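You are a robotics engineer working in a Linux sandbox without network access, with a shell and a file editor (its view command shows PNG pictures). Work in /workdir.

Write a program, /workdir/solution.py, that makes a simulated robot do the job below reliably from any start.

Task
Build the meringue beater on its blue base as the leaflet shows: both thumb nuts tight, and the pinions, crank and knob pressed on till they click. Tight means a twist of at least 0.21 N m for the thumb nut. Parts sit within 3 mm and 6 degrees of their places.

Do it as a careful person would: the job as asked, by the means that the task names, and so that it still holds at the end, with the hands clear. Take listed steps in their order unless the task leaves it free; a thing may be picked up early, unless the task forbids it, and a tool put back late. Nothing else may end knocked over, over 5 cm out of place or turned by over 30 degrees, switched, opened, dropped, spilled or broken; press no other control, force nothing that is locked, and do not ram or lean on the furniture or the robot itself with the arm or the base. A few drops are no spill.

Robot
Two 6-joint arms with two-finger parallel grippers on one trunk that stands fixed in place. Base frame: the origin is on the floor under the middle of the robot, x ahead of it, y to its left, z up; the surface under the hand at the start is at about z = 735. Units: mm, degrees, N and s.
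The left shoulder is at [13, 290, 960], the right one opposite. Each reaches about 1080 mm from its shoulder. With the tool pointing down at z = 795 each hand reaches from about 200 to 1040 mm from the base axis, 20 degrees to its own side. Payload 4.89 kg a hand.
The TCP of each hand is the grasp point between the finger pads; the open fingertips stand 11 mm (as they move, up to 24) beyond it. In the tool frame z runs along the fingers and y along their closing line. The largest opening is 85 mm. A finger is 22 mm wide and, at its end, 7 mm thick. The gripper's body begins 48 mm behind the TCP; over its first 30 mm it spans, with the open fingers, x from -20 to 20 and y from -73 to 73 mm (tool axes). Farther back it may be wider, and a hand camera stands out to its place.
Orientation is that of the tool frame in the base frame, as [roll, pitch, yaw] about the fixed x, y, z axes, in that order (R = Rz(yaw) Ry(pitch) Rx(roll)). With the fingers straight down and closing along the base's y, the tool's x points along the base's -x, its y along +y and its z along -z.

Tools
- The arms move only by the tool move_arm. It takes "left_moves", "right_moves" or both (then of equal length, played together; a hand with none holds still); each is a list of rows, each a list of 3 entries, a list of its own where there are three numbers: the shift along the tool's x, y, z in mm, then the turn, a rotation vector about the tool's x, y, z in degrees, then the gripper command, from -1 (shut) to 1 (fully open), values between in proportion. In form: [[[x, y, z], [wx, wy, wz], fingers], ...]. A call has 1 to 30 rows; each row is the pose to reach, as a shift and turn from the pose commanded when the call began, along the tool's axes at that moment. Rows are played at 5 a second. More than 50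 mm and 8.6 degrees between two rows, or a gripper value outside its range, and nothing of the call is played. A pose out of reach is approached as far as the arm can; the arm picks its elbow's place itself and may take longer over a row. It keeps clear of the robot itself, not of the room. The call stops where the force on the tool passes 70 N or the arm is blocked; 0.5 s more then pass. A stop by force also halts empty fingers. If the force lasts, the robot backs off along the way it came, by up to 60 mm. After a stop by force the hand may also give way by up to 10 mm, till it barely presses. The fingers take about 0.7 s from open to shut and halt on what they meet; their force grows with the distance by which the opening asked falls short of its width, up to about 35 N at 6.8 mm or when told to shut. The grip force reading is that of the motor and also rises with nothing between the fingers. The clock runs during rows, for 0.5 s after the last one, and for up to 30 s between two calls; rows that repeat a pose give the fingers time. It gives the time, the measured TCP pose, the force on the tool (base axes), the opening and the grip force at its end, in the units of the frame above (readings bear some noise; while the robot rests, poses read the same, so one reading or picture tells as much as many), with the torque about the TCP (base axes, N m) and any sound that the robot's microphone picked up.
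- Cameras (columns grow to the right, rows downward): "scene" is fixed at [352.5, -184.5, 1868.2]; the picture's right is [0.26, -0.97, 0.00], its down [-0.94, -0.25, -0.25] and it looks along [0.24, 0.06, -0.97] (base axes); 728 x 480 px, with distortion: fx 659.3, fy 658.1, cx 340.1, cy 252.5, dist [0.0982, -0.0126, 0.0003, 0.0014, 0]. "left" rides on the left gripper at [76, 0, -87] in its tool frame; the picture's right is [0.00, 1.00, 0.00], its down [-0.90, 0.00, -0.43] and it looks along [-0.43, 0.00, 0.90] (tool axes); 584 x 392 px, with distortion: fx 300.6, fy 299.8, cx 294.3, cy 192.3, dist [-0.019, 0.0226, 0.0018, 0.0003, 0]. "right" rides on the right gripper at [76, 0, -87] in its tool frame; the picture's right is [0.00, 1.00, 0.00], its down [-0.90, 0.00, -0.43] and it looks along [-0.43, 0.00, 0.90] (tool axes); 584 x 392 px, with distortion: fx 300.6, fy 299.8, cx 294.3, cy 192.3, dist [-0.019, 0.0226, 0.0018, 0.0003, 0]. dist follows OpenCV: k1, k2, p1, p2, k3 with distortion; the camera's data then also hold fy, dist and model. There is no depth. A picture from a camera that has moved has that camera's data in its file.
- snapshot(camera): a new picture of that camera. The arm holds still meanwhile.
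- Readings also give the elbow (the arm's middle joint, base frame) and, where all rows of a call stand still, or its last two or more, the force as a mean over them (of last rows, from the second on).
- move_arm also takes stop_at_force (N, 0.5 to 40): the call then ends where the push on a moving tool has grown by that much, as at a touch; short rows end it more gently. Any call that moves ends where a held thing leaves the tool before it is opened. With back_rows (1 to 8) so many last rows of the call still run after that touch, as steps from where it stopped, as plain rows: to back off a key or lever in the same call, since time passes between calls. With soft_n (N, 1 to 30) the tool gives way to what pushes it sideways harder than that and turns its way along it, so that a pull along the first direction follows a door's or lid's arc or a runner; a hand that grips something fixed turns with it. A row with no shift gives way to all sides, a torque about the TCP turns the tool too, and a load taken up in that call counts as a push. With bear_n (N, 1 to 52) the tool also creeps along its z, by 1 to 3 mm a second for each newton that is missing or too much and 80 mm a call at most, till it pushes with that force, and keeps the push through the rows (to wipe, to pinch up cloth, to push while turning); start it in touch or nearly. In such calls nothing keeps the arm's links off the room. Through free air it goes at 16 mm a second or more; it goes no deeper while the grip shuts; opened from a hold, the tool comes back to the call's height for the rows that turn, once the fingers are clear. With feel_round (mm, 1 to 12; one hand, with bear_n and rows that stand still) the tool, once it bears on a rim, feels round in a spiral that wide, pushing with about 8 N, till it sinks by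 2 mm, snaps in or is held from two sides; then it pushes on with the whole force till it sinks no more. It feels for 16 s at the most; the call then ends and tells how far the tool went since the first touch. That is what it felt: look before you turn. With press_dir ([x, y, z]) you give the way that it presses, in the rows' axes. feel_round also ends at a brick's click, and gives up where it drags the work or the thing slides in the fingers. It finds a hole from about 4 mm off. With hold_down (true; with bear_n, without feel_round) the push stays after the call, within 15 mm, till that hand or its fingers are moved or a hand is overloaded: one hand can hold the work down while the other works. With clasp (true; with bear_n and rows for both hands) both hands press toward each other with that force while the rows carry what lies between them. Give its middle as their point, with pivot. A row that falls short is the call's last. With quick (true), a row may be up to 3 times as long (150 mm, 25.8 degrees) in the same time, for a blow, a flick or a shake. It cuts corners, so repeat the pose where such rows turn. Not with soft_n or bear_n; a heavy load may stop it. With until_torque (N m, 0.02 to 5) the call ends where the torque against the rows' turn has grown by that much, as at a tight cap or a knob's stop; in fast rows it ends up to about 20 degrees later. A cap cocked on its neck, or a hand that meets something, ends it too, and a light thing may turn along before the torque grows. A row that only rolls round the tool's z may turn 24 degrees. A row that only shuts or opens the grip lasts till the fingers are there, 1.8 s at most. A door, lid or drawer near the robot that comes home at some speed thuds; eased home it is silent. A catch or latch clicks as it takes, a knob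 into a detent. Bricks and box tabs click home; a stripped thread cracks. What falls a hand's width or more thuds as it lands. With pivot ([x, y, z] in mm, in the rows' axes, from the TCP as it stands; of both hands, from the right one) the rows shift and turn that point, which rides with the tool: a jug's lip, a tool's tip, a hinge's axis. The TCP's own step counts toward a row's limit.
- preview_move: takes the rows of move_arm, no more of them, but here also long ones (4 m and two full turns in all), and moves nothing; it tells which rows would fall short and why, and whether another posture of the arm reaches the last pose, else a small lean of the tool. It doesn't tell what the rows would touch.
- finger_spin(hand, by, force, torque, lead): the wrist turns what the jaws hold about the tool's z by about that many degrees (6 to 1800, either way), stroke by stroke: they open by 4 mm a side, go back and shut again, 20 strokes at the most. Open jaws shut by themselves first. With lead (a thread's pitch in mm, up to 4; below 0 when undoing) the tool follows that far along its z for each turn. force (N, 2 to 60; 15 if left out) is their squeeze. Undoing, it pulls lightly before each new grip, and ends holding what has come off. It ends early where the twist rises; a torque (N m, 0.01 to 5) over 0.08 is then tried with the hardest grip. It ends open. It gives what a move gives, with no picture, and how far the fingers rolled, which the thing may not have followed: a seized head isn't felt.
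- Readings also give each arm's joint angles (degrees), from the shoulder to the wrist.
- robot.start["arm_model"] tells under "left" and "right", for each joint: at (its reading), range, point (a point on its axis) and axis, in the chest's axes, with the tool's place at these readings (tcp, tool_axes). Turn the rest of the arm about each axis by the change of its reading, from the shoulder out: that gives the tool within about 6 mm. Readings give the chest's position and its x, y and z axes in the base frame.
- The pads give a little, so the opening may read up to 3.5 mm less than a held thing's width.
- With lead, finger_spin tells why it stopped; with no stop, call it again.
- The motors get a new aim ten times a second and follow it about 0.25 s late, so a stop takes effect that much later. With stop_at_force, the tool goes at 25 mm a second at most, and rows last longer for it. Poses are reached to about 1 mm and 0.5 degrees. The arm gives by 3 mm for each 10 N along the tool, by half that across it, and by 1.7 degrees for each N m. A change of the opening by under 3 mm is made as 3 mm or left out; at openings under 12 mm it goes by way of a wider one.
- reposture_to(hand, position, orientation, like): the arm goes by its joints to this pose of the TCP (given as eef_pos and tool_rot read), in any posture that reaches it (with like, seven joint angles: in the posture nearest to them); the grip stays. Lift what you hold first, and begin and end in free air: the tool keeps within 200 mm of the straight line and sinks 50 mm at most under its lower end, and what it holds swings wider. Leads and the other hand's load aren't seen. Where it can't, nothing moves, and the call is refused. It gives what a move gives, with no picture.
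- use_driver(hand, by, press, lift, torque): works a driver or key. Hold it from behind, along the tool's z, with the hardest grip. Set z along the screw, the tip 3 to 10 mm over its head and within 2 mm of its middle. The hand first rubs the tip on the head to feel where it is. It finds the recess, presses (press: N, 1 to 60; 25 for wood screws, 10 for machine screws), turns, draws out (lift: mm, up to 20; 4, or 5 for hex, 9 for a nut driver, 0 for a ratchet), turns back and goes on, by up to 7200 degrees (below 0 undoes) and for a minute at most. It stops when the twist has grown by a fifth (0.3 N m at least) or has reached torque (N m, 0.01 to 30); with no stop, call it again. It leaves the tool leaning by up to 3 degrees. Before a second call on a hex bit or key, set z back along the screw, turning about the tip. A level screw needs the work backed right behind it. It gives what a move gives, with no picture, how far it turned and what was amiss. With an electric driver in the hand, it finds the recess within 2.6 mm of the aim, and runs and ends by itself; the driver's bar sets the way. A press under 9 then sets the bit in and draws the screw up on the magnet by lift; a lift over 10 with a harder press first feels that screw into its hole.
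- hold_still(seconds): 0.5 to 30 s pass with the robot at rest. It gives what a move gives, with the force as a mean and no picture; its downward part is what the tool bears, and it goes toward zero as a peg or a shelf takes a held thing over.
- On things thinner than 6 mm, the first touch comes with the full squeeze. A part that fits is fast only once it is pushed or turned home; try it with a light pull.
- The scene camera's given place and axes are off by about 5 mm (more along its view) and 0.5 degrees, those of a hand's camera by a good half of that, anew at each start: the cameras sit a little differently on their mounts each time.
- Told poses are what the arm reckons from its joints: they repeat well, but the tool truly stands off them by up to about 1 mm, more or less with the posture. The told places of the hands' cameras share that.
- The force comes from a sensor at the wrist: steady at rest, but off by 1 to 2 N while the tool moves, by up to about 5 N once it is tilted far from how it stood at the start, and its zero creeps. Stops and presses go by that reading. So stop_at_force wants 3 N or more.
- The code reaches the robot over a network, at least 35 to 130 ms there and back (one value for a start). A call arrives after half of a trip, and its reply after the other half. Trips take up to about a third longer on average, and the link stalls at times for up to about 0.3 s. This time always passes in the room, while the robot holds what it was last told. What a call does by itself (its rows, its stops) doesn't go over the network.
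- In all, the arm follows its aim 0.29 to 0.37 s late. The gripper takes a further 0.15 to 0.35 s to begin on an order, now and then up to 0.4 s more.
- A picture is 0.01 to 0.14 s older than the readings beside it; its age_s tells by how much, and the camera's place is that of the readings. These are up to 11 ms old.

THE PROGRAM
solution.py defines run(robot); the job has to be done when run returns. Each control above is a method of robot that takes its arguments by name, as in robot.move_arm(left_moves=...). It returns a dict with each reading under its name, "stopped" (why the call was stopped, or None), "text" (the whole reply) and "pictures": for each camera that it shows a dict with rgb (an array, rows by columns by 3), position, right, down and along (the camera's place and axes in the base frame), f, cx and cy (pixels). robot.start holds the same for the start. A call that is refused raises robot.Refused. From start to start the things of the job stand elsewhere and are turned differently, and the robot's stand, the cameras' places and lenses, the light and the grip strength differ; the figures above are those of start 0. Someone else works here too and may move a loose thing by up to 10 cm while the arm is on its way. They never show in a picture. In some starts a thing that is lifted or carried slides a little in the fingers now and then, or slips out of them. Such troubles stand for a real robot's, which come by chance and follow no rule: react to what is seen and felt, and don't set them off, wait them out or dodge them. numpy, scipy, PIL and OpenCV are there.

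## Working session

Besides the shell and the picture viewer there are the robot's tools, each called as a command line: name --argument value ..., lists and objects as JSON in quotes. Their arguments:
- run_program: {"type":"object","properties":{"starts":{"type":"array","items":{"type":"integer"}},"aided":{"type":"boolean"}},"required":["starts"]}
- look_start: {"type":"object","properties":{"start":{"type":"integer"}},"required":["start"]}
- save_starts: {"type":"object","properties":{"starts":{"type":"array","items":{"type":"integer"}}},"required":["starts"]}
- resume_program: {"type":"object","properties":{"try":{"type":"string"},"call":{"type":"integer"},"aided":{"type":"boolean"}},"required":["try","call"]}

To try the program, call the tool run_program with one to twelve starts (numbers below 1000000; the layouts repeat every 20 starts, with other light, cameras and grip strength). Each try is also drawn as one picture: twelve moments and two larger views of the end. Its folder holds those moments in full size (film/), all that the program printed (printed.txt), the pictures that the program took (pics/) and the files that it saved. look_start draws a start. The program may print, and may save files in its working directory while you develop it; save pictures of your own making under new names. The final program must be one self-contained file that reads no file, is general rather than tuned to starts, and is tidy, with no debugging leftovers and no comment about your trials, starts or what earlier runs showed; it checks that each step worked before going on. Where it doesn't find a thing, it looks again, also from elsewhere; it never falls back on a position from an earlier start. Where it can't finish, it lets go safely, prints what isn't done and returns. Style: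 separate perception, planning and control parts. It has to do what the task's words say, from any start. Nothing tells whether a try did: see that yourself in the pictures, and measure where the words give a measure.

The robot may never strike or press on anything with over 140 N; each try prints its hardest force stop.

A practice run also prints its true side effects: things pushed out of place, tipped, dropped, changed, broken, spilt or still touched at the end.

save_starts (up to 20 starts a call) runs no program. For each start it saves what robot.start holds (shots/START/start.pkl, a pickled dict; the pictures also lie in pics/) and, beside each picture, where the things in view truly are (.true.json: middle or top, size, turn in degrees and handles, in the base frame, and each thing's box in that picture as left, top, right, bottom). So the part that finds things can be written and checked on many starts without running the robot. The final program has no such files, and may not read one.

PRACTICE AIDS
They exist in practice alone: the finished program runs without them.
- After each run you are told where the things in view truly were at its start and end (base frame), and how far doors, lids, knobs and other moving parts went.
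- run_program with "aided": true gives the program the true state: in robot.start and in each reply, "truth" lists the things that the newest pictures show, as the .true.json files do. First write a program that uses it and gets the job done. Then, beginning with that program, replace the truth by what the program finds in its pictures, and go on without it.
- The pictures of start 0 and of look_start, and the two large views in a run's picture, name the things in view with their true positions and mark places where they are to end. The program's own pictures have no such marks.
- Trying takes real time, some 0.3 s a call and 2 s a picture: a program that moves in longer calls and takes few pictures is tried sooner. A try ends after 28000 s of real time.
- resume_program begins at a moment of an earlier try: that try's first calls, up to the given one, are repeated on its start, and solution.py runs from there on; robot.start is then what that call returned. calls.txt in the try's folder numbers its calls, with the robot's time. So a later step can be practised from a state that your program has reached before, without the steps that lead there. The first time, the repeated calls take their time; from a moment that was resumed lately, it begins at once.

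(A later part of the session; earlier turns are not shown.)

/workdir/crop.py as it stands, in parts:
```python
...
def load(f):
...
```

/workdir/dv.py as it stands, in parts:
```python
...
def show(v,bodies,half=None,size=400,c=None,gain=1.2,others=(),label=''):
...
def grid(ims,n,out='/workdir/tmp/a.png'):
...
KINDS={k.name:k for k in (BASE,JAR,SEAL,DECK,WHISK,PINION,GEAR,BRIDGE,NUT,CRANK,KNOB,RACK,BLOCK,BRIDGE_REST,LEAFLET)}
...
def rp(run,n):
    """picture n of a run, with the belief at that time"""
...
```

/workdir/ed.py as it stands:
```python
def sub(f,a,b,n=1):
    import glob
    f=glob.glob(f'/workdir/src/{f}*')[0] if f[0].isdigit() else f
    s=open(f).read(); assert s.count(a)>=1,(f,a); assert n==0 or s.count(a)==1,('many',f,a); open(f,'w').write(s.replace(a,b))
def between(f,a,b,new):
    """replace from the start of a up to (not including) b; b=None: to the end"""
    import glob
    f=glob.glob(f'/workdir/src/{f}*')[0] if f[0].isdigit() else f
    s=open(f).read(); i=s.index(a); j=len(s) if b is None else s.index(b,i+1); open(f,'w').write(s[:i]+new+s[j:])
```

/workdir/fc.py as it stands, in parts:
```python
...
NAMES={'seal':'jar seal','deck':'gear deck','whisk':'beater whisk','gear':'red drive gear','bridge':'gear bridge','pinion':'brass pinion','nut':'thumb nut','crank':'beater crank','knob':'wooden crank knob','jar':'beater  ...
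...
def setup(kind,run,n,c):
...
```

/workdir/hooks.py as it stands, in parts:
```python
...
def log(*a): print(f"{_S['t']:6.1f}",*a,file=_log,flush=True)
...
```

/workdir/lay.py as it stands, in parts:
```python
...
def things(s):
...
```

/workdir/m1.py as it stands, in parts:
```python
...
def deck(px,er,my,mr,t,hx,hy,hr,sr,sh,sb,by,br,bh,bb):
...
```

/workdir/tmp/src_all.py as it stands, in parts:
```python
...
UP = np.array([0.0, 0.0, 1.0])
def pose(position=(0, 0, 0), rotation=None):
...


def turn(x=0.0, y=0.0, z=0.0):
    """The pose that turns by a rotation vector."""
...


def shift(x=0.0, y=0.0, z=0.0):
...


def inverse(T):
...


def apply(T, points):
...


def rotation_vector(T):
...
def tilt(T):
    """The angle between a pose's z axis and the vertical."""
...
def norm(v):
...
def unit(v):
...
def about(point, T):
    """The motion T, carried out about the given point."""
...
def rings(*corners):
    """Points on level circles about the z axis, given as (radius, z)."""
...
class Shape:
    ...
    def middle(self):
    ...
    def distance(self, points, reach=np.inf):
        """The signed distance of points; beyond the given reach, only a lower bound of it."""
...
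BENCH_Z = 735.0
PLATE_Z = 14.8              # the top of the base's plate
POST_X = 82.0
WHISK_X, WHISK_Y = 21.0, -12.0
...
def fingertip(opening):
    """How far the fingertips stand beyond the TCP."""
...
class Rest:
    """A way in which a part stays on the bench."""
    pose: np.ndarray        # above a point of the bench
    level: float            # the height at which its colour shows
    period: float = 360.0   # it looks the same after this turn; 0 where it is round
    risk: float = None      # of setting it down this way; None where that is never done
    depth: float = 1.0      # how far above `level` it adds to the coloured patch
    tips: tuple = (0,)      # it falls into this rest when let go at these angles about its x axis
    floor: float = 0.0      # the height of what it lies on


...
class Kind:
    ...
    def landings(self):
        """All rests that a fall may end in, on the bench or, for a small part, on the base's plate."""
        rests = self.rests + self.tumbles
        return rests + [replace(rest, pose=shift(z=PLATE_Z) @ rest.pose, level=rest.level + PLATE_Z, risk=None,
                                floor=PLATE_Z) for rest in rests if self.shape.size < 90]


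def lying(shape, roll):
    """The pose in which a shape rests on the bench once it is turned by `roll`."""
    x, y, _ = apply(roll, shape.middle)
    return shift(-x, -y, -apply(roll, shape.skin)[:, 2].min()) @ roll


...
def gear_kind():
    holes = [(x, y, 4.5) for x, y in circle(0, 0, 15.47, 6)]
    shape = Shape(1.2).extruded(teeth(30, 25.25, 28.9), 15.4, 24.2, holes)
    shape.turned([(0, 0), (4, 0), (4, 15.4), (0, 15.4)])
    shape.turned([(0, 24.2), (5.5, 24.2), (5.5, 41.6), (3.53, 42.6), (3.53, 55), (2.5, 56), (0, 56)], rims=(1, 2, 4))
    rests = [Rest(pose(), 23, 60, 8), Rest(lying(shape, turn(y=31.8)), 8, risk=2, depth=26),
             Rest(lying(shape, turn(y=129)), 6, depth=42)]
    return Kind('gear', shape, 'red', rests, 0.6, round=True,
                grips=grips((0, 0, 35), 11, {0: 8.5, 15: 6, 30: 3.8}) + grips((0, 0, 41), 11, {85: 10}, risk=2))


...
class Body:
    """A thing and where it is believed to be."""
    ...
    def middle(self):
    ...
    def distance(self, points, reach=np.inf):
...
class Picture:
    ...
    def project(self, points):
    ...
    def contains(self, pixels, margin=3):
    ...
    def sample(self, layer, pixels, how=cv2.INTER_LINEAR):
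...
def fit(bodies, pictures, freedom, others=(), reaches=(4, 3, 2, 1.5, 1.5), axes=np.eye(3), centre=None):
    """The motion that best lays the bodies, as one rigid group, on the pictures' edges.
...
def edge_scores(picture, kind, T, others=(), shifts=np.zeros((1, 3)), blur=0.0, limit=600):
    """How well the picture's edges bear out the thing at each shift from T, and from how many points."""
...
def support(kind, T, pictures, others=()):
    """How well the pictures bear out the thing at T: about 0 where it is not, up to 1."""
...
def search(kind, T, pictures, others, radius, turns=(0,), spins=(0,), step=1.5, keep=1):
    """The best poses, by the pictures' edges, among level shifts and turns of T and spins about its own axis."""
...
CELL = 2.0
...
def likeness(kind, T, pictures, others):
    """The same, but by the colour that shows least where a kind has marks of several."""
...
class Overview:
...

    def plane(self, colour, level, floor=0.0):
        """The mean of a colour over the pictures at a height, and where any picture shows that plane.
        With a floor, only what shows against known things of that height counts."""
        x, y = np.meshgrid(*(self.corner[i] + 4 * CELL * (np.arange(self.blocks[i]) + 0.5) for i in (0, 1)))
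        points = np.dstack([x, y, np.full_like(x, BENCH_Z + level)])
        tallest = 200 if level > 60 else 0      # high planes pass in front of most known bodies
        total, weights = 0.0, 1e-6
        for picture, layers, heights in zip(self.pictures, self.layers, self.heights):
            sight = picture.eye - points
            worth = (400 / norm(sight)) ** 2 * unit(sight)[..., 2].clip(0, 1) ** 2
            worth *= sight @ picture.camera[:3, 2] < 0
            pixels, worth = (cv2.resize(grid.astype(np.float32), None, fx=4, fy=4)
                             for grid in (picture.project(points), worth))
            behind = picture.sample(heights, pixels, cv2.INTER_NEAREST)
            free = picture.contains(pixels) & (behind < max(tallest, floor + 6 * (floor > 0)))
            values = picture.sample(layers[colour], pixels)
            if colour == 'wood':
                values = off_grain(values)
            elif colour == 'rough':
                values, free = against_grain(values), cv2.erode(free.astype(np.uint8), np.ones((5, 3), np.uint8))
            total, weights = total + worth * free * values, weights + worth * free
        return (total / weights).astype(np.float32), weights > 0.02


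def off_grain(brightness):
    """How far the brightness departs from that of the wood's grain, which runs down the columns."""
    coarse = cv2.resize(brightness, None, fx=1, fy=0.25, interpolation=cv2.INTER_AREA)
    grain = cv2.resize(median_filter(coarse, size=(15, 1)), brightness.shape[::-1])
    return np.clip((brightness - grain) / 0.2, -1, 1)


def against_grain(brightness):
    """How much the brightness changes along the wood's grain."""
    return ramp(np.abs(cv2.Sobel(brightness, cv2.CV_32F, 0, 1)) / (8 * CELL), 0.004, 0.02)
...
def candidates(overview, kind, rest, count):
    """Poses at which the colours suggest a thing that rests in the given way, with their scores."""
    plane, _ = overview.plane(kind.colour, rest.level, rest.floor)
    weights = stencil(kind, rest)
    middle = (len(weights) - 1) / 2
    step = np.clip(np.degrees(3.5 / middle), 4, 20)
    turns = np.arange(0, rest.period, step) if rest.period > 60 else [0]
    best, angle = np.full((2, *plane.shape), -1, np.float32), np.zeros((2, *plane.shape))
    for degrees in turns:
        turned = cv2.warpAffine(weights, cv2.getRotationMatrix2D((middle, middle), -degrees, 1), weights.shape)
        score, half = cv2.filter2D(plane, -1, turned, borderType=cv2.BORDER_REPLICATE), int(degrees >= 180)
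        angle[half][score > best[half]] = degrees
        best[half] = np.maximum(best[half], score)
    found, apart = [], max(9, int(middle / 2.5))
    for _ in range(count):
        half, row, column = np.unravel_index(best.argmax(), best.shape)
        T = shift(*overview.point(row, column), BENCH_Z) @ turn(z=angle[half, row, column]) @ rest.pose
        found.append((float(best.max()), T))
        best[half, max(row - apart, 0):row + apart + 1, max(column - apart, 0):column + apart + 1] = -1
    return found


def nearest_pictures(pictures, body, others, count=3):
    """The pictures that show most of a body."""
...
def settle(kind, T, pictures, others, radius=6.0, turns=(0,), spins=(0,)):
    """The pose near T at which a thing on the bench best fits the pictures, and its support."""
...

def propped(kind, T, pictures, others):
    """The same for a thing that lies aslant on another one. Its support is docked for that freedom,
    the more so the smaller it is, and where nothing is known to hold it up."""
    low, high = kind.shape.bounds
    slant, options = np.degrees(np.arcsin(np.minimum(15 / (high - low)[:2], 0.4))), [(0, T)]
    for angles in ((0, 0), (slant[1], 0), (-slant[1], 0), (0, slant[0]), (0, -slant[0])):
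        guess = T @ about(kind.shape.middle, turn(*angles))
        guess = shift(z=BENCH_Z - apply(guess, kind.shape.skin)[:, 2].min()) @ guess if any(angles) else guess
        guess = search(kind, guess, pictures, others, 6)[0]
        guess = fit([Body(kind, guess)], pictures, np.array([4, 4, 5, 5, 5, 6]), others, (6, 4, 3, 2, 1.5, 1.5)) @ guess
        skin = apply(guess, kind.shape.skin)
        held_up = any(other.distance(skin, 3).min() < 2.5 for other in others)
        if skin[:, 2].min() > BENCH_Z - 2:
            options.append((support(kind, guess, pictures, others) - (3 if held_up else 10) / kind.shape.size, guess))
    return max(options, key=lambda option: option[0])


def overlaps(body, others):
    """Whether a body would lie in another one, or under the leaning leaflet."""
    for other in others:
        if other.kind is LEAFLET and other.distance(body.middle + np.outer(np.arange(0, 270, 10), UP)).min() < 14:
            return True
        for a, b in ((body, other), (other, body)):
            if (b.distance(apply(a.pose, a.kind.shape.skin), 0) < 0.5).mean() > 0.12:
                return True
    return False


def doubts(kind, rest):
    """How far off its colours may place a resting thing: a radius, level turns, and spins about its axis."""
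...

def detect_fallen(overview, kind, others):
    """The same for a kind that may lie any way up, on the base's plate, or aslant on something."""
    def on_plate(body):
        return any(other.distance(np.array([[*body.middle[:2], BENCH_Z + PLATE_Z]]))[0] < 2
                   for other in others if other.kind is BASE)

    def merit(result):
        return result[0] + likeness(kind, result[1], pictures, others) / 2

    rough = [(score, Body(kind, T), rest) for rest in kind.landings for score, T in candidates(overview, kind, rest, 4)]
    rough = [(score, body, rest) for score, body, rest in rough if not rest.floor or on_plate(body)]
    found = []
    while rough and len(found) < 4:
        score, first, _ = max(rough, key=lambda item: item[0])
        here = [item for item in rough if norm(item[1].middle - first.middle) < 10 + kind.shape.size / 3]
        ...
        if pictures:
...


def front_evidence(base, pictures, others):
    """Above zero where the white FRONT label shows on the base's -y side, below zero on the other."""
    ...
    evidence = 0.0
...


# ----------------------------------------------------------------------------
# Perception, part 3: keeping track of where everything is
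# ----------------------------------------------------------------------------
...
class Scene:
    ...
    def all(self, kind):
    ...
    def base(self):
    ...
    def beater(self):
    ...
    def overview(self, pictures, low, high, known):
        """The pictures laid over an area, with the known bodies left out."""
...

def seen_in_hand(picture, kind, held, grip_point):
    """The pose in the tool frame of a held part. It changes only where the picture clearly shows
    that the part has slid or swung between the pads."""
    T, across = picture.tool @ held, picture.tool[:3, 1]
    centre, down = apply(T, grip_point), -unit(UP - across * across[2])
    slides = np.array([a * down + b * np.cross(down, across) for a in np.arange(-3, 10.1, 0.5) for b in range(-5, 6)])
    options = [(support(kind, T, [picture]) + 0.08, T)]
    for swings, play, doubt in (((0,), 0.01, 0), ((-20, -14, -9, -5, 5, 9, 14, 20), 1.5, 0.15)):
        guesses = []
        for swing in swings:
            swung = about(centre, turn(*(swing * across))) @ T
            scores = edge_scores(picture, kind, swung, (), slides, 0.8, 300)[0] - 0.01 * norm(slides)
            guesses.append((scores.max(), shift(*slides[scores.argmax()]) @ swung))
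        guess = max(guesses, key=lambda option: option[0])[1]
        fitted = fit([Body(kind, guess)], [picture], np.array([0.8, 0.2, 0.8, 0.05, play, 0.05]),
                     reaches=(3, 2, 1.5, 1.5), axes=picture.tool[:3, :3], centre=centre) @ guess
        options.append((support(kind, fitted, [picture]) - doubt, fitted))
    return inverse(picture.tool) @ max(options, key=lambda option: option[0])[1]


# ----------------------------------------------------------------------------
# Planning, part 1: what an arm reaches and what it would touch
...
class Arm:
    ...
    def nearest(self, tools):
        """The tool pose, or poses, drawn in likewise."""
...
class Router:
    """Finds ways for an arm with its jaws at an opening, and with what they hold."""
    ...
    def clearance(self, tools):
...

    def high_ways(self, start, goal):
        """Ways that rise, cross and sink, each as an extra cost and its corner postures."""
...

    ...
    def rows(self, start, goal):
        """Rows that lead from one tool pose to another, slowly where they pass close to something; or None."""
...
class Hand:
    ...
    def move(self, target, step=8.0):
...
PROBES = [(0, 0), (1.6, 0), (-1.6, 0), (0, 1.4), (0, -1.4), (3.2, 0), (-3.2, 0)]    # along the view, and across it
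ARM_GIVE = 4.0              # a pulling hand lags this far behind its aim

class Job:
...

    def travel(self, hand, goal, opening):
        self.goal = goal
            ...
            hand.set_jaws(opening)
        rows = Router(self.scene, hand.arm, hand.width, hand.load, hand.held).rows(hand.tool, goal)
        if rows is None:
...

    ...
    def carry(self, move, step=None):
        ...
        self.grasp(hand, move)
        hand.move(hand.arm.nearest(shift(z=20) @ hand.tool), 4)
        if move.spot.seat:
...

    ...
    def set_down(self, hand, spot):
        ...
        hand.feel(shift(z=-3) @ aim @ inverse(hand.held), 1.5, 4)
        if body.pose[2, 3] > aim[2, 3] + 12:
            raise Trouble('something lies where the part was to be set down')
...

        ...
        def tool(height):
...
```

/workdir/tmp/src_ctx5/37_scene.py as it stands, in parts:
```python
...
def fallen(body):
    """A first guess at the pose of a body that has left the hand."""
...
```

```bash
cd /workdir && python3 - <<'E'
from ed import *
between('37','def seen_in_hand',None,'''def seen_in_hand(picture, kind, held, grip_point):
    """The pose in the tool frame of a held part. It changes only where the picture clearly shows
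    that the part has slid or swung between the pads."""
    T, across = picture.tool @ held, picture.tool[:3, 1]
    centre, down = apply(T, grip_point), -unit(UP - across * across[2])
    slides = np.array([a * down + b * np.cross(down, across) for a in np.arange(-3, 10.1, 0.5) for b in range(-5, 6)])
    far = [shift(*(way * down)) @ T for way in (12, 18)]
    swung = [about(centre, turn(*(angle * across))) @ T for angle in (-20, -14, -9, -5, 5, 9, 14, 20)]
    options = [(support(kind, T, [picture]) + 0.08, T)]
    for poses, play, doubt in (([T], (0.05, 0.01), 0), (far, (1.0, 0.5), 0.08), (swung, (0.05, 1.5), 0.15)):
        guesses = []
        for guess in poses:
            scores = edge_scores(picture, kind, guess, (), slides, 0.8, 300)[0] - 0.01 * norm(slides)
            guesses.append((scores.max(), shift(*slides[scores.argmax()]) @ guess))
        guess = max(guesses, key=lambda option: option[0])[1]
        fitted = fit([Body(kind, guess)], [picture], np.array([0.8, 0.2, 0.8, *play, 0.05]),
                     reaches=(3, 2, 1.5, 1.5), axes=picture.tool[:3, :3], centre=centre) @ guess
        if apply(inverse(picture.tool) @ fitted, kind.shape.skin)[:, 2].min() < fingertip(picture.opening):
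            options.append((support(kind, fitted, [picture]) - doubt, fitted))
    return inverse(picture.tool) @ max(options, key=lambda option: option[0])[1]
''')
sub('60',"body.pose[2, 3] > aim[2, 3] + 12","body.pose[2, 3] > aim[2, 3] + LONGEST_SLIDE")
sub('60',"ARM_GIVE = 4.0 ","LONGEST_SLIDE = 28.0        # a part hangs at most this much lower in the fingers than believed\nARM_GIVE = 4.0 ")
E
cat > h2.py <<'E'
from dv import *
import sys
n=0
for d in sorted(sum((glob.glob(f'/workdir/runs/{a}*') for a in sys.argv[1:]),[])):
    for f in sorted(glob.glob(d+'/p[0-9]*.pkl')):
        r=pickle.load(open(f,'rb'))
        if r['load'] is None: continue
        v=rp(d.split('/')[-1],int(f[-7:-4])); k=v.load.kind; pt=apply(inverse(v.held),(0,0,fingertip(v.opening)-7)); n+=1
        h=seen_in_hand(v,k,v.held,pt); e=apply(h,pt)-apply(v.held,pt)
        if norm(e)>7 or '177' in d: print(d[-12:],v.name,k.name,e.round(1),rotation_vector(h@inverse(v.held)).round(1),f'{support(k,v.tool@v.held,[v]):.2f}>{support(k,v.tool@h,[v]):.2f}')
print(n)
E
(python3 h2.py 023_start177 018 > tmp/o1.txt 2>&1 & python3 h2.py 019 > tmp/o2.txt 2>&1; wait; cat tmp/o1.txt tmp/o2.txt) | head -c 3000
```

```text
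s/018_start1 p15 whisk [ 0.1 -0.  11.5] [ 0.1 -0.  -0. ] 0.00>0.41
023_start177 p9 jar [ 0. -0.  0.] [ 0. -0.  0.] 0.25>0.25
023_start177 p10 jar [ 0.7  0.5 17.6] [-0.3  0.4  0. ] 0.18>0.38
023_start177 p11 jar [-0.  0.  0.] [ 0. -0. -0.] 0.22>0.22
023_start177 p12 jar [-0.  0.  0.] [ 0. -0. -0.] 0.21>0.21
023_start177 p13 jar [-0.4  0.6 24.7] [-1.4  0.4  0. ] 0.22>0.49
023_start177 p14 jar [-0.3  0.7 23.2] [-0.5  0.1  0. ] 0.29>0.54
023_start177 p15 jar [-0.  0. -0.] [-0. -0.  0.] 0.15>0.15
023_start177 p16 jar [0. 0. 0.] [ 0. -0. -0.] 0.21>0.21
023_start177 p17 jar [-0.3  1.1 25.6] [-2.1  0.2 -0. ] 0.23>0.49
023_start177 p18 jar [-0. -0. -0.] [-0. -0. -0.] 0.16>0.16
023_start177 p19 jar [0. 0. 0.] [-0.  0. -0.] 0.14>0.14
023_start177 p20 jar [-0.  0.  0.] [ 0.  0. -0.] 0.12>0.12
023_start177 p21 jar [0. 0. 0.] [-0. -0. -0.] 0.15>0.15
130
019_start106 p85 crank [-3.7  0.2  8.6] [ 0. -0.  0.] 0.24>0.40
212
```

```bash
cd /workdir; cat fc.py | head -c 2600; sed -n 1,13p src/00_head.py; grep -n "^def \|^UP" src/10_geometry.py | cut -c1-70 | head -20
```

```text
"""fallen cases: (run, last picture, kind) with truth"""
from dv import *
import re,sys
NAMES={'seal':'jar seal','deck':'gear deck','whisk':'beater whisk','gear':'red drive gear','bridge':'gear bridge','pinion':'brass pinion','nut':'thumb nut','crank':'beater crank','knob':'wooden crank knob','jar':'beater jar'}
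def cases(kind,runs='02[0-9]'):
    """consecutive picture pairs, from close by, that show a part which has come to lie somewhere new"""
    out=[]
    for d in sorted(glob.glob(f'runs/{runs}_*')):
        if 'DROP' not in open(d+'/log.txt').read(): continue
        ns=sorted({int(m[1]) for m in re.finditer(r'p(\d+) detect '+kind.name,open(d+'/log.txt').read())})
        first=[t['centre'] for n in range(6) for t in pickle.load(open(f'{d}/p{n:03d}.pkl','rb'))['truth'] if t['name']==NAMES[kind.name]]
        for n in ns[1:]:
            R=[pickle.load(open(f'{d}/p{k:03d}.pkl','rb')) for k in (n-1,n)]
            for t in R[1]['truth']:
                if t['name']==NAMES[kind.name] and all(norm(np.subtract(t['centre'],c))>8 for c in first) and any(u['centre']==t['centre'] for u in R[0]['truth']):
                    if all(abs(r['tool'][2,3]-1060)>1 and norm((r['tool']@r['mount'])[:3,3]-t['centre'])<320 for r in R): out.append((d[5:],n,np.array(t['centre']),t['tilt']))
    return out
def setup(kind,run,n,c):
    V=[rp(run,k) for k in (n-1,n)]; sc=V[-1].scene; sc.fallen={kind}
    tr={tuple(t['centre']) for v in V for t in v.truth if t['name']==NAMES[kind.name] and norm(np.subtract(t['centre'],c))>5}
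    others=[o for o in sc.bodies if o.kind is not kind]+[Body(kind,shift(*(np.array(t)-kind.shape.middle))) for t in tr]
    return V,sc,others
if __name__=='__main__':
    kind=KINDS[sys.argv[1]]; ims=[]; bad=0; C=[c for c in cases(kind) if '-a' in sys.argv or c[3]>3]
    for run,n,c,tl in C:
        V,sc,others=setup(kind,run,n,c); t=time.time()
        r=sc.detect(sc.overview(V,c[:2]-130,c[:2]+130,others),kind,others)
        ok=r and norm(Body(kind,r[0][1]).middle-c)<2.5 and abs(tilt(r[0][1])-tl)<8 and r[0][0]>.88*kind.sure; bad+=not ok
        if not ok or '-v' in sys.argv:
            print(run[-3:],n,f'd{norm(V[0].eye-c):.0f} t{tl} z{c[2]-735:.0f}','|',' ; '.join(f'{s:.2f}/{support(kind,T,V,others):.2f}/{likeness(kind,T,V,others):.2f} e{norm(Body(kind,T).middle-c):.0f} t{tilt(T):.0f}' for s,T in r[:2]),f'{time.time()-t:.0f}s',flush=True)
        if not ok and r: ims+=[show(v,[Body(kind,r[0][1])],kind.shape.size*.6,size=220,c=c,label=run[-3:]) for v in V]
    print(kind.name,'bad',bad,'of',len(C))
    if ims: grid(ims[:24],6,f'tmp/f_{kind.name}.p"""Builds the meringue beater on its base, in the order of the leaflet."""

from contextlib import suppress
from copy import copy
from dataclasses import dataclass, field, replace
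from functools import cached_property, lru_cache
from itertools import product

import cv2
import numpy as np
from scipy.ndimage import label, median_filter, minimum_filter1d
from scipy.spatial import ConvexHull
from scipy.spatial.transform import Rotation
5:UP = np.array([0.0, 0.0, 1.0])
8:def pose(position=(0, 0, 0), rotation=None):
16:def turn(x=0.0, y=0.0, z=0.0):
21:def shift(x=0.0, y=0.0, z=0.0):
25:def inverse(T):
29:def apply(T, points):
33:def rotation_vector(T):
37:def heading(T):
42:def tilt(T):
47:def wrap(angle, period=360.0):
51:def norm(v):
55:def unit(v):
59:def about(point, T):
64:def blend(A, B, t):
71:def circle(x, y, radius, count=72):
76:def rings(*corners):
81:def rectangle(x0, y0, x1, y1):
85:def hull(*circles):
91:def resample(outline, spacing):
```

```bash
cd /workdir && cat > src/36_fallen.py <<'E'
# ----------------------------------------------------------------------------
# Perception, part 3: finding a part that has fallen
# ----------------------------------------------------------------------------


def coloured_points(overview, kind, others):
    """Points of the space over an overview, outside the known bodies, that show a kind's colour."""
    spans = [np.arange(0, length, 5.0) for length in (*(4 * CELL * overview.blocks), 200)]
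    points = np.stack(np.meshgrid(*spans), -1).reshape(len(spans[1]), -1, 3) + (*overview.corner, BENCH_Z + 3)
    points = points[overview.colour_at(kind.colour, points) > 0.4]
    for other in others:
        points = points[other.distance(points, 2) > 2]
    return points


def coloured_poses(overview, kind, points):
    """Distinct poses, the best first, in which a thing's skin shows its colour. They are climbed to from random ones."""
    random, shape = np.random.default_rng(0), kind.shape
    skin = shape.skin[random.permutation(len(shape.skin))[:70]] - shape.middle

    def scores(turns, middles):
        placed = middles[:, None] + skin @ turns.transpose(0, 2, 1)
        return (overview.colour_at(kind.colour, placed) - (placed[..., 2] < BENCH_Z - 2)).mean(1)

    turns = Rotation.from_quat(random.normal(size=(6000, 4))).as_matrix()
    middles = random.choice(points, 6000) - (turns @ random.choice(skin, 6000)[..., None])[..., 0]
    best = np.argsort(-scores(turns, middles))[:120]
    for stride in shape.size * np.geomspace(0.12, 0.015, 9):
        steps = random.normal(size=(2, 120, 30, 3)) * (np.arange(30) > 0)[:, None] * stride
        turns = Rotation.from_rotvec(steps[0].reshape(-1, 3) * 2.5 / shape.size).as_matrix() @ turns[best].repeat(30, 0)
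        middles = middles[best].repeat(30, 0) + steps[1].reshape(-1, 3) / 2
        found = scores(turns, middles)
        best = found.reshape(120, 30).argmax(1) + 30 * np.arange(120)
    poses, axes = [], slice(2 if kind.round else 0, 3)
    for index in sorted(best, key=lambda index: -found[index]):
        T = pose(middles[index], turns[index])
        if all(norm((T - other)[:3, 3]) > shape.size / 4 or np.abs((T - other)[:3, axes]).max() > 0.2 for other in poses):
            poses.append(T)
    return [T @ shift(*-shape.middle) for T in poses]


def fit_freely(kind, T, pictures, others):
    """The pose near T that fits the pictures best, and its support. That is docked for the freedom of the fit,
    the more so the smaller the thing is, and where nothing is known to hold it up."""
    spins = np.arange(0, kind.rests[0].period or 1, 4) if kind.round else (0,)
    T = search(kind, T, pictures, others, 4.5, spins=spins)[0]
    T = fit([Body(kind, T)], pictures, np.array([4, 4, 5, 6, 6, 6]), others, (6, 4, 3, 2, 1.5, 1.5)) @ T
    skin = apply(T, kind.shape.skin)
    held_up = any(other.distance(skin, 3).min() < 2.5 for other in others)
    impossible = skin[:, 2].min() < BENCH_Z - 2 or overlaps(Body(kind, T), others, -1.5)
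    return support(kind, T, pictures, others) - (3 if held_up else 10) / kind.shape.size - impossible, T


def detect_anyhow(overview, kind, others):
    """Scores and poses of things of this kind in any pose at all, such as on or against the beater."""
    points, found = coloured_points(overview, kind, others), []
    for T in coloured_poses(overview, kind, points)[:14] if len(points) else ():
        pictures = nearest_pictures(overview.pictures, Body(kind, T), others)
        if len(pictures) > 1:
            backing, T = fit_freely(kind, T, pictures, others)
            found.append((likeness(kind, T, pictures, others) + backing, T))
    return sorted(found, key=lambda item: -item[0])
E
python3 - <<'E'
from ed import *
sub('35','''def overlaps(body, others):
    """Whether a body would lie in another one, or under the leaning leaflet."""''','''def overlaps(body, others, gap=0.5):
    """Whether a body would lie in another one, or under the leaning leaflet."""''')
sub('35',"a.kind.shape.skin), 0) < 0.5)","a.kind.shape.skin), 0) < gap)")
sub('35','''        return (total / weights).astype(np.float32), weights > 0.02
''','''        return (total / weights).astype(np.float32), weights > 0.02

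    def colour_at(self, colour, points):
        """How well the pictures that have a table of points in view agree that they are of a colour."""
        total, count = 0.4 * np.log(0.05), 0.4
        for picture, layers, heights in zip(self.pictures, self.layers, self.heights):
            pixels = picture.project(points)
            behind = picture.sample(heights, pixels, cv2.INTER_NEAREST)
            free = picture.contains(pixels) & (BENCH_Z + behind < points[..., 2] + 3)
            total, count = total + free * np.log(0.08 + picture.sample(layers[colour], pixels)), count + free
        return np.exp(total / count)
''')
sub('37','Perception, part 3','Perception, part 4')
E
cat > fa.py <<'E'
from fc import *
C=[('gear','023_start183',90),('gear','023_start183',88),('gear','023_start176',106),('whisk','023_start175',46),('whisk','023_start175',44),('seal','023_start179',27),('seal','023_start179',25),('seal','023_start180',33),('seal','023_start180',31)]
ims=[]
for k,run,n in C:
    if len(sys.argv)>1 and k not in sys.argv: continue
    kind=KINDS[k]; v=rp(run,n); ts=[t for t in v.truth if t['name']==NAMES[k]]; t=min(ts,key=lambda t:norm(v.scene.base.middle-t['centre'])); c=np.array(t['centre'],float)
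    V,sc,others=setup(kind,run,n,c); t0=time.time(); o=sc.overview(V,c[:2]-160,c[:2]+160,others)
    r=detect_anyhow(o,kind,others); t0=time.time()-t0
    print(k,run[-3:],n,f"t{t['tilt']} z{c[2]-735:.0f} pts{len(coloured_points(o,kind,others))}",'|',' ; '.join(f'{s:.2f}/{support(kind,T,V,others):.2f} e{norm(Body(kind,T).middle-c):.0f} t{tilt(T):.0f}' for s,T in r[:3]),f'{t0:.0f}s',flush=True)
    ims+=[show(v,[Body(kind,T) for _,T in r[:1]],kind.shape.size*.7,size=165,c=c,label=run[-3:]) for v in V]
grid(ims,6)
E
python3 fa.py 2>&1 | head -c 2500
```

```text
gear 183 90 t0 z43 pts1167 | 0.76/0.18 e2 t20 ; 0.75/0.01 e11 t49 ; 0.75/0.00 e14 t136 5s
gear 183 88 t0 z43 pts1024 | 0.81/0.07 e16 t139 ; 0.75/0.05 e13 t104 ; 0.73/0.06 e10 t41 5s
gear 176 106 t128 z19 pts848 | 0.74/0.02 e10 t25 ; 0.72/0.03 e5 t140 ; 0.71/0.05 e13 t41 3s
whisk 175 46 t101 z146 pts4102 | 0.90/0.35 e238 t105 ; 0.84/0.24 e186 t112 ; 0.83/0.15 e210 t90 2s
whisk 175 44 t101 z146 pts6229 | 1.13/0.27 e234 t119 ; 0.91/0.21 e85 t34 ; 0.72/0.07 e126 t51 1s
seal 179 27 t45 z42 pts922 | 1.29/0.73 e1 t45 ; 1.29/0.62 e1 t135 ; 0.66/0.31 e22 t114 2s
seal 179 25 t45 z42 pts893 | 1.26/0.73 e1 t45 ; 1.09/0.57 e3 t135 ; 0.62/0.34 e16 t25 2s
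seal 180 33 t67 z66 pts1886 | 1.38/0.63 e2 t70 ; 1.32/0.61 e2 t113 ; 0.83/0.31 e9 t96 2s
seal 180 31 t67 z66 pts2459 | 1.37/0.71 e1 t67 ; 1.32/0.59 e1 t113 ; 0.95/0.37 e4 t101 2s
```

View /workdir/tmp/a.png

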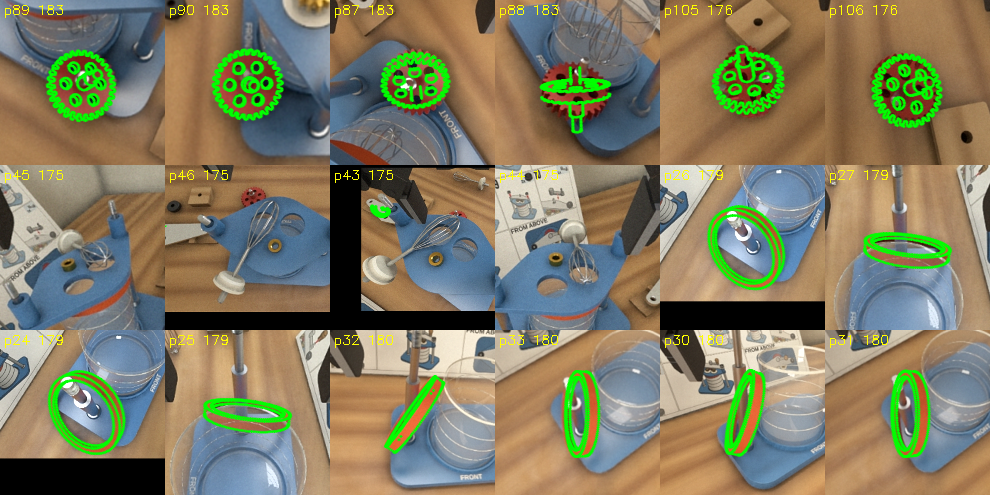

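```bash
cd /workdir && python3 - <<'E'
from ed import *
between('35','def propped(','def overlaps(','')
between('35','def detect_fallen(','def front_evidence(','')
sub('35','''def overlaps(body, others, gap=0.5):
    """Whether a body would lie in another one, or under the leaning leaflet."""
''','''def overlaps(body, others):
    """Whether a body would lie in another one, not just on it, or under the leaning leaflet."""
    body = Body(body.kind, shift(z=2.5) @ body.pose)
''')
sub('35',"a.kind.shape.skin), 0) < gap)","a.kind.shape.skin), 0) < 0.5)")
between('36','def fit_freely(',None,'''def slanted(kind, T):
    """A pose, and those near it in which the thing lies aslant, with one side on something else."""
    low, high = kind.shape.bounds
    x, y = np.degrees(np.arcsin(np.minimum(15 / (high - low)[1::-1], 0.4)))
    floor = apply(T, kind.shape.skin)[:, 2].min()
    floor = floor if floor > BENCH_Z + 2 * PLATE_Z else BENCH_Z
    poses = [T @ about(kind.shape.middle, turn(*angles)) for angles in ((x, 0), (-x, 0), (0, y), (0, -y))]
    return [T] + [shift(z=floor - apply(guess, kind.shape.skin)[:, 2].min()) @ guess for guess in poses]


def fit_freely(kind, T, pictures, others):
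    """The support and the pose near T that fit the pictures best. The support is docked for the freedom of
    the fit, the more so the smaller the thing is, and where nothing is known to hold it up."""
    T = search(kind, T, pictures, others, 6)[0]
    T = fit([Body(kind, T)], pictures, np.array([4, 4, 5, 5, 5, 6]), others, (6, 4, 3, 2, 1.5, 1.5)) @ T
    skin = apply(T, kind.shape.skin)
    held_up = any(other.distance(skin, 3).min() < 2.5 for other in others)
    impossible = skin[:, 2].min() < BENCH_Z - 2 or overlaps(Body(kind, T), others)
    return support(kind, T, pictures, others) - (3 if held_up else 10) / kind.shape.size - impossible, T


def detect_anyhow(overview, kind, others):
    """Scores and poses of things of this kind in any pose at all, where their edges clearly bear that out."""
    points, found = coloured_points(overview, kind, others), []
    for T in coloured_poses(overview, kind, points)[:12] if len(points) else ():
        pictures = nearest_pictures(overview.pictures, Body(kind, T), others)
        backing, T = fit_freely(kind, T, pictures, others) if len(pictures) > 1 else (0, T)
        if backing > 0.38:
            found.append((likeness(kind, T, pictures, others) + backing, T))
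    return found


def detect_landed(overview, kind, others):
    """The same for things that lie any way up on the bench or the beater, flat or aslant."""
    def borne(body, floor):
        under = np.array([[*body.middle[:2], BENCH_Z + floor - 3]])
        return not floor or any(other.distance(under)[0] < body.kind.shape.size / 4 for other in others if other.built_in)

    def merit(result):
        return result[0] + likeness(kind, result[1], pictures, others) / 2

    rough = [(score, Body(kind, T), rest) for rest in kind.landings for score, T in candidates(overview, kind, rest, 4)]
    rough = [(score, body, rest) for score, body, rest in rough if borne(body, rest.floor)]
    found = []
    while rough and len(found) < 4:
        score, first, _ = max(rough, key=lambda item: item[0])
        here = [item for item in rough if norm(item[1].middle - first.middle) < 10 + kind.shape.size / 3]
        rough = [item for item in rough if item not in here and item[0] > 0.25 * score]
        pictures = nearest_pictures(overview.pictures, first, others)
        if pictures:
            fits = [settle(kind, body.pose, pictures, others, *doubts(kind, rest)) for _, body, rest in here]
            fits = sorted(fits, key=merit)[-2:]
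            fits += [fit_freely(kind, guess, pictures, others) for _, T in fits for guess in slanted(kind, T)]
            backing, T = max(fits, key=merit)
            found.append((min(score + 0.2 * bool(kind.marks), likeness(kind, T, pictures, others) + 0.2) + backing, T))
    return found


def detect_fallen(overview, kind, others):
    """Scores and poses, the best first, of things of a kind that has fallen."""
    found = [(score, T) for score, T in detect_landed(overview, kind, others) if not overlaps(Body(kind, T), others)]
    if kind.colour not in ('glass', 'rough') and all(score < kind.sure + 0.2 for score, _ in found):
        found += detect_anyhow(overview, kind, others)
    return sorted(found, key=lambda item: -item[0])
''')
between('20','''        """All rests that a fall may end in''','def lying(','''        """All rests that a fall may end in: on the bench, on the base's plate or on the deck."""
        return [replace(rest, pose=shift(z=floor) @ rest.pose, level=rest.level + floor, floor=floor)
                for rest in self.rests + self.tumbles for floor in (0, PLATE_Z, DECK_Z)]


''')
sub('20','''PLATE_Z = 14.8              # the top of the base's plate
''','''PLATE_Z, DECK_Z = 14.8, 140.5       # the tops of the base's plate and of the deck
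''')
sub('20','''    return Kind('gear', shape, 'red', rests, 0.6, round=True,
                grips=grips((0, 0, 35), 11, {0: 8.5, 15: 6, 30: 3.8}) + grips((0, 0, 41), 11, {85: 10}, risk=2))''','''    return Kind('gear', shape, 'red', rests, 0.6, round=True,
                grips=grips((0, 0, 35), 11, {0: 8.5, 15: 6, 30: 3.8}) + grips((0, 0, 41), 11, {85: 10}, risk=2),
                turning=grips((0, 0, 19.8), 54.5, {0: 4, 32: 6, 72: 5, 88: 5}))''')
sub('35','''        tallest = 200 if level > 60 else 0      # high planes pass in front of most known bodies
''','''        tallest = floor + 6 if floor else 200 if level > 60 else 0      # of the known bodies that count as background
''')
sub('35',"(behind < max(tallest, floor + 6 * (floor > 0)))","(behind < tallest)")
sub('fa.py',"r=detect_anyhow(o,kind,others)","r=detect_fallen(o,kind,others)")
sub('fa.py'," pts{len(coloured_points(o,kind,others))}","")
sub('fc.py',"others=[o for o in sc.bodies if o.kind is not kind]+[Body(kind,shift(*(np.array(t)-kind.shape.middle))) for t in tr]","others=[o for o in sc.bodies if o.kind is not kind]+[next((o for o in sc.bodies if o.kind is kind and norm(o.middle-t)<9),None) or Body(kind,shift(*(np.array(t)-kind.shape.middle))) for t in tr]")
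E
python3 fa.py 2>&1 | head -c 2500
```

```text
gear 183 90 t0 z43 | 0.98/0.16 e4 t32 45s
gear 183 88 t0 z43 | 1.04/0.35 e1 t0 40s
gear 176 106 t128 z19 | 1.03/0.28 e1 t129 15s
whisk 175 46 t101 z146 | 1.31/-0.01 e120 t68 ; 0.65/0.30 e13 t98 ; 0.58/0.12 e47 t73 9s
whisk 175 44 t101 z146 | 0.90/0.08 e162 t87 ; 0.90/0.13 e79 t0 ; 0.66/0.15 e157 t23 8s
seal 179 27 t45 z42 | 1.29/0.62 e1 t135 ; 1.29/0.74 e1 t45 ; 0.35/0.25 e95 t0 10s
seal 179 25 t45 z42 | 1.26/0.73 e2 t45 ; 1.09/0.57 e3 t135 ; 0.35/0.25 e95 t0 10s
seal 180 33 t67 z66 | 1.38/0.63 e2 t70 ; 1.33/0.62 e2 t113 ; 0.36/0.25 e105 t0 12s
seal 180 31 t67 z66 | 1.37/0.71 e1 t67 ; 1.32/0.59 e1 t113 ; 0.37/0.25 e99 t10 9s
```

```bash
cd /workdir && python3 - <<'E'
from ed import *
sub('20',"    floor: float = 0.0      # the height of what it lies on","    backdrop: float = 0.0   # known things up to this height may show behind it")
sub('20','''        return [replace(rest, pose=shift(z=floor) @ rest.pose, level=rest.level + floor, floor=floor)
''','''        least = 0 if self.colour in ('blue', 'rough') else PLATE_Z
        return [replace(rest, pose=shift(z=floor) @ rest.pose, level=rest.level + floor, backdrop=max(floor, least) + 6)
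''')
sub('35',"def plane(self, colour, level, floor=0.0):","def plane(self, colour, level, backdrop=0.0):")
sub('35',"With a floor, only what shows against known things of that height counts.","What shows against known things taller than the backdrop does not count.")
sub('35','''        tallest = floor + 6 if floor else 200 if level > 60 else 0      # of the known bodies that count as background
''','''        tallest = 200 if level > backdrop + 60 else backdrop        # high planes pass in front of most things
''')
sub('35',"rest.level, rest.floor)","rest.level, rest.backdrop)")
between('36','def detect_anyhow(',None,'''def best_fit(kind, fits, pictures, others):
    """Of supports and poses, the likeness, support and pose that edges and colours bear out best."""
    return max(((likeness(kind, T, pictures, others), backing, T) for backing, T in fits),
               key=lambda option: option[0] / 2 + option[1])


def detect_anyhow(overview, kind, others):
    """The score and pose of a thing of this kind in any pose at all, if its edges clearly bear that out."""
    points = coloured_points(overview, kind, others)
    guesses = [(T, nearest_pictures(overview.pictures, Body(kind, T), others))
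               for T in (coloured_poses(overview, kind, points)[:12] if len(points) else ())]
    fits = [fit_freely(kind, T, pictures, others) for T, pictures in guesses if len(pictures) > 1]
    colour, backing, T = best_fit(kind, fits, overview.pictures, others) if fits else (0, 0, None)
    return [(colour + backing, T)] if backing > 0.38 else []


def borne(body, others):
    """Whether a body rests on the bench, or on or by a part of the beater."""
    floor = apply(body.pose, body.kind.shape.skin)[:, 2].min()
    under = np.array([[*body.middle[:2], floor - 3]])
    return floor < BENCH_Z + 2 or any(other.distance(under)[0] < body.kind.shape.size / 4
                                      for other in others if other.built_in)


def detect_landed(overview, kind, others):
    """Scores and poses of things that lie any way up on the bench or the beater, flat or aslant."""
    rough = [(score, Body(kind, T), rest) for rest in kind.landings for score, T in candidates(overview, kind, rest, 4)]
    rough = [item for item in rough if borne(item[1], others)]
    found = []
    while rough and len(found) < 4:
        score, first, _ = max(rough, key=lambda item: item[0])
        here = [item for item in rough if norm(item[1].middle - first.middle) < 10 + kind.shape.size / 3]
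        rough = [item for item in rough if item not in here and item[0] > 0.25 * score]
        pictures = nearest_pictures(overview.pictures, first, others)
        if pictures:
            fits = [settle(kind, body.pose, pictures, others, *doubts(kind, rest))
                    for _, body, rest in sorted(here, key=lambda item: -item[0])[:9]]
            fits = sorted(fits, key=lambda option: option[0] + likeness(kind, option[1], pictures, others) / 2)[-2:]
            fits += [fit_freely(kind, guess, pictures, others) for _, T in fits for guess in slanted(kind, T)]
            colour, backing, T = best_fit(kind, fits, pictures, others)
            found.append((min(score + 0.2 * bool(kind.marks), colour + 0.2, 6 * backing) + backing, T))
    return found


def detect_fallen(overview, kind, others):
    """Scores and poses, the best first, of things of a kind that has fallen."""
    found = [(score, T) for score, T in detect_landed(overview, kind, others) if not overlaps(Body(kind, T), others)]
    if kind.colour not in ('glass', 'rough') and all(score < kind.sure + 0.2 for score, _ in found):
        found += detect_anyhow(overview, kind, others)
    return sorted(found, key=lambda item: -item[0])
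''')
E
(python3 fa.py > tmp/o1.txt 2>&1; for k in seal bridge whisk knob deck; do python3 fc.py $k -a; done >> tmp/o1.txt 2>&1 ) & (for k in pinion nut crank; do timeout 500 python3 fc.py $k; done > tmp/o2.txt 2>&1); wait; cat tmp/o1.txt tmp/o2.txt | cut -c1-130 | head -c 4000
```

```text
Still running in the background as job /tmp/bash_jobs.1000/6b8a993e8785 (pid 4049).
```

```bash
cd /workdir && python3 - <<'E'
from ed import *
sub('40','''    def high_ways(self''','''    def lift_off(self, tool):
        """The pose just above a tool pose, a little aside if need be, from which the load rises clear of things."""
        def merit(way):
            column = np.array([shift(*(way + height * UP)) @ tool for height in range(0, 170, 12)])
            return min(self.clearance(self.arm.nearest(column)).min(), 5) - norm(way[:2]) / 10

        return self.arm.nearest(shift(*max([20 * UP, *rings((5, 20), (10, 20))], key=merit)) @ tool)

    def high_ways(self''')
sub('60',"hand.move(hand.arm.nearest(shift(z=20) @ hand.tool), 4)","hand.move(self.router(hand).lift_off(hand.tool), 4)")
sub('60',"Router(self.scene, hand.arm, hand.width, hand.load, hand.held).rows(hand.tool, goal)","self.router(hand).rows(hand.tool, goal)")
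sub('60','''    def travel(self''','''    def router(self, hand):
        return Router(self.scene, hand.arm, hand.width, hand.load, hand.held)

    def travel(self''')
E
awk '$1>541' runs/023_start171/log.txt | grep -E "TROUBLE|CARRY|DRAG|took|let go" | head -12 | cut -c1-130; awk '$1>1100' runs/023_start176/log.txt | grep -E "TROUBLE|CARRY" | head -2 | cut -c1-100
```

```text
 541.9 CARRY whisk L lean 42 cost 16 from [774.7  58.9] to seat
 603.3 TROUBLE the whisk cannot be taken that way
 629.0 CARRY whisk L lean 42 cost 16 from [752.2  21.6] to seat
 674.2   took whisk lean 42 l [678.2  46.1 772.4] w8.0 F[-0.8 -1.7  0.3] load [819.5   2.8  12.7] h155.6 t86.3
 697.4   let go l [824.3 -95.6 908.6] w8.0 F[-0.4 -0.6  1.5] load [839.7 -90.8  24.7] h1.5 t0.2
 796.4 TROUBLE the whisk cannot be found or taken
 897.5 TROUBLE the whisk cannot be found or taken
1007.7 TROUBLE the whisk cannot be found or taken
1043.9 CARRY whisk L lean 87 cost 29 from [844.   25.9] to [580.  -70.1  13.4] h-90.0 t86.7
1059.3 TROUBLE the whisk cannot be taken that way
1136.5 TROUBLE the whisk cannot be found or taken
1222.0 CARRY whisk L lean 107 cost 29 from [842.7  26.4] to [580.  -70.1  13.4] h-90.0 t86.7
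1223.9 TROUBLE the gear cannot be found or taken
1378.9 TROUBLE the gear cannot be found or taken
```

```bash
cd /workdir && cat tmp/o1.txt tmp/o2.txt | cut -c1-130 | head -c 4000; ps aux | grep fc.py | grep -v grep | awk '{print $10,$12,$13,$14}' | tail -3
```

```text
gear 183 90 t0 z43 | 0.98/0.16 e4 t32 23s
gear 183 88 t0 z43 | 1.04/0.35 e1 t0 19s
gear 176 106 t128 z19 | 1.00/0.28 e1 t129 14s
whisk 175 46 t101 z146 | 1.31/-0.01 e120 t68 ; 0.92/0.41 e166 t90 ; 0.66/0.30 e13 t98 10s
whisk 175 44 t101 z146 | 0.90/0.08 e162 t87 ; 0.88/0.13 e79 t0 ; 0.66/0.15 e157 t23 7s
seal 179 27 t45 z42 | 1.29/0.74 e1 t45 ; 0.32/0.23 e94 t0 ; 0.26/0.12 e107 t0 11s
seal 179 25 t45 z42 | 1.26/0.73 e2 t45 ; 0.27/0.15 e108 t180 ; 0.23/0.09 e111 t0 10s
seal 180 33 t67 z66 | 1.38/0.63 e2 t70 ; 0.36/0.25 e105 t0 ; 0.28/0.11 e87 t0 8s
seal 180 31 t67 z66 | 1.37/0.71 e1 t67 ; 0.37/0.25 e99 t10 ; 0.34/0.22 e111 t173 9s
163 25 d177 t61 z65 | 1.01/0.47/0.56 e1 t117 ; 0.21/0.12/0.08 e122 t0 10s
seal bad 1 of 46
126 14 d230 t8 z6 | 1.78/0.90/0.79 e3 t0 3s
129 10 d222 t90 z40 | 1.13/0.54/0.61 e10 t79 4s
129 12 d277 t90 z40 | 1.19/0.63/0.58 e11 t98 ; 0.61/0.41/0.35 e32 t11 4s
bridge bad 3 of 18
126 116 d286 t87 z18 | 1.11/0.54/0.60 e50 t87 ; 1.08/0.55/0.58 e51 t88 11s
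126 116 d308 t87 z18 | 0.99/0.44/0.57 e52 t88 ; 0.97/0.45/0.56 e52 t88 10s
132 128 d254 t87 z18 | 1.15/0.59/0.57 e3 t90 ; 0.72/0.25/0.71 e148 t86 6s
171 51 d238 t87 z17 | 1.06/0.52/0.55 e90 t87 ; 0.99/0.55/0.53 e2 t86 6s
171 51 d233 t87 z18 | 1.02/0.55/0.49 e91 t87 ; 1.01/0.53/0.57 e1 t87 6s
171 75 d228 t0 z94 | 0.67/0.13/0.42 e45 t21 ; 0.51/0.14/0.51 e107 t70 7s
171 77 d227 t0 z94 | 0.74/0.27/0.29 e41 t22 ; 0.62/0.25/0.67 e172 t99 6s
171 79 d227 t0 z94 | 0.81/0.34/0.28 e41 t21 ; 0.80/0.39/0.58 e110 t94 6s
171 81 d228 t0 z94 | 0.80/0.39/0.47 e161 t92 ; 0.78/0.30/0.30 e41 t22 7s
171 83 d228 t0 z94 | 0.72/0.33/0.59 e112 t91 ; 0.69/0.32/0.64 e135 t67 7s
171 85 d226 t0 z94 | 0.79/0.34/0.27 e41 t21 ; 0.77/0.37/0.59 e110 t94 6s
171 87 d227 t0 z94 | 0.78/0.38/0.48 e161 t92 ; 0.72/0.15/0.30 e48 t21 5s
171 89 d228 t0 z94 | 0.68/0.22/0.21 e49 t0 ; 0.58/0.17/0.81 e134 t65 5s
171 91 d228 t0 z94 | 0.76/0.35/0.60 e111 t91 ; 0.70/0.22/0.22 e49 t0 5s
171 93 d226 t0 z94 | 0.74/0.35/0.47 e158 t91 ; 0.72/0.11/0.10 e74 t5 5s
171 95 d228 t0 z94 | 0.73/0.12/0.11 e74 t3 ; 0.57/0.15/0.52 e126 t94 5s
171 97 d227 t0 z94 | 0.82/0.39/0.59 e111 t95 ; 0.77/0.12/0.13 e75 t0 6s
171 99 d227 t0 z94 | 0.73/0.34/0.41 e165 t86 ; 0.65/0.26/0.75 e117 t74 7s
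171 101 d227 t0 z94 | 0.74/0.35/0.60 e112 t92 ; 0.66/0.32/0.69 e140 t70 6s
171 103 d227 t0 z94 | 0.60/0.17/0.47 e106 t89 ; 0.58/0.15/0.25 e48 t0 6s
171 105 d227 t0 z94 | 0.73/0.34/0.59 e111 t92 ; 0.64/0.24/0.61 e132 t86 7s
171 107 d228 t0 z94 | 0.71/0.32/0.59 e112 t92 ; 0.61/0.16/0.27 e47 t1 6s
171 109 d227 t0 z94 | 0.72/0.34/0.59 e111 t93 ; 0.64/0.18/0.28 e48 t2 6s
171 111 d228 t0 z94 | 1.38/0.60/0.65 e6 t2 ; 0.70/0.32/0.44 e164 t86 9s
171 113 d229 t0 z94 | 0.71/0.33/0.42 e166 t87 ; 0.64/0.11/0.52 e104 t96 9s
171 115 d229 t0 z94 | 1.39/0.59/0.64 e7 t2 ; 0.62/0.13/0.60 e110 t73 7s
171 117 d229 t0 z94 | 1.32/0.53/0.61 e13 t3 ; 0.85/0.43/0.50 e159 t86 9s
171 119 d228 t0 z94 | 1.51/0.72/0.61 e3 t1 ; 0.66/0.27/0.47 e101 t98 7s
171 131 d228 t0 z94 | 0.80/0.40/0.32 e30 t24 ; 0.79/0.38/0.40 e161 t91 8s
171 133 d229 t0 z94 | 0.62/-0.00/0.62 e124 t64 ; 0.53/0.14/0.49 e28 t20 8s
171 135 d228 t0 z94 | 0.55/0.26/0.63 e154 t80 ; 0.55/0.14/0.76 e103 t60 9s
171 137 d229 t0 z94 | 0.79/0.38/0.40 e163 t87 ; 0.62/0.18/0.48 e151 t88 8s
171 139 d227 t0 z94 | 0.58/-0.01/0.79 e161 t85 ; 0.56/0.14/0.79 e125 t63 8s
171 141 d229 t0 z94 | 0.55/0.18/0.60 e147 t76 ; 0.54/0.14/0.77 e106 t59 8s
171 143 d227 t0 z94 | 0.92/0.48/0.56 e13 t4 ; 0.75/0.43/0.65 e149 t96 8s
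171 145 d228 t0 z94 | 0.74/0.32/0.42 e165 t86 ; 0.54/0.14/0.47 e31 t26 9s
171 147 d228 t0 z94 | 0.73/0.34/0.33 e30 t20 ; 0.54/0.14/0.62 e148 t78 8s
124 21 d163 t90 z11 | 0.24/0.15/0.06 e172 t111 32s
124 30 d313 t90 z11 |  0s
pinion bad 2 of 21
124 35 d262 t90 z14 |  5s
124 39 d210 t90 z14 | 1.45/0.69/1.00 e205 t145 ; 1.09/0.63/0.35 e5 t40 2s
124 42 d164 t90 z14 | 0.55/0.35/0.00 e137 t40 ; 0.01/0.00/0.26 e86 t40 3s
124 42 d225 t180 z16 |  6s
129 75 d247 t180 z8 | 1.11/0.30/0.61 e143 t90 ; 0.82/0.27/0.36 e146 t40 13:50 fc.py whisk -a
```

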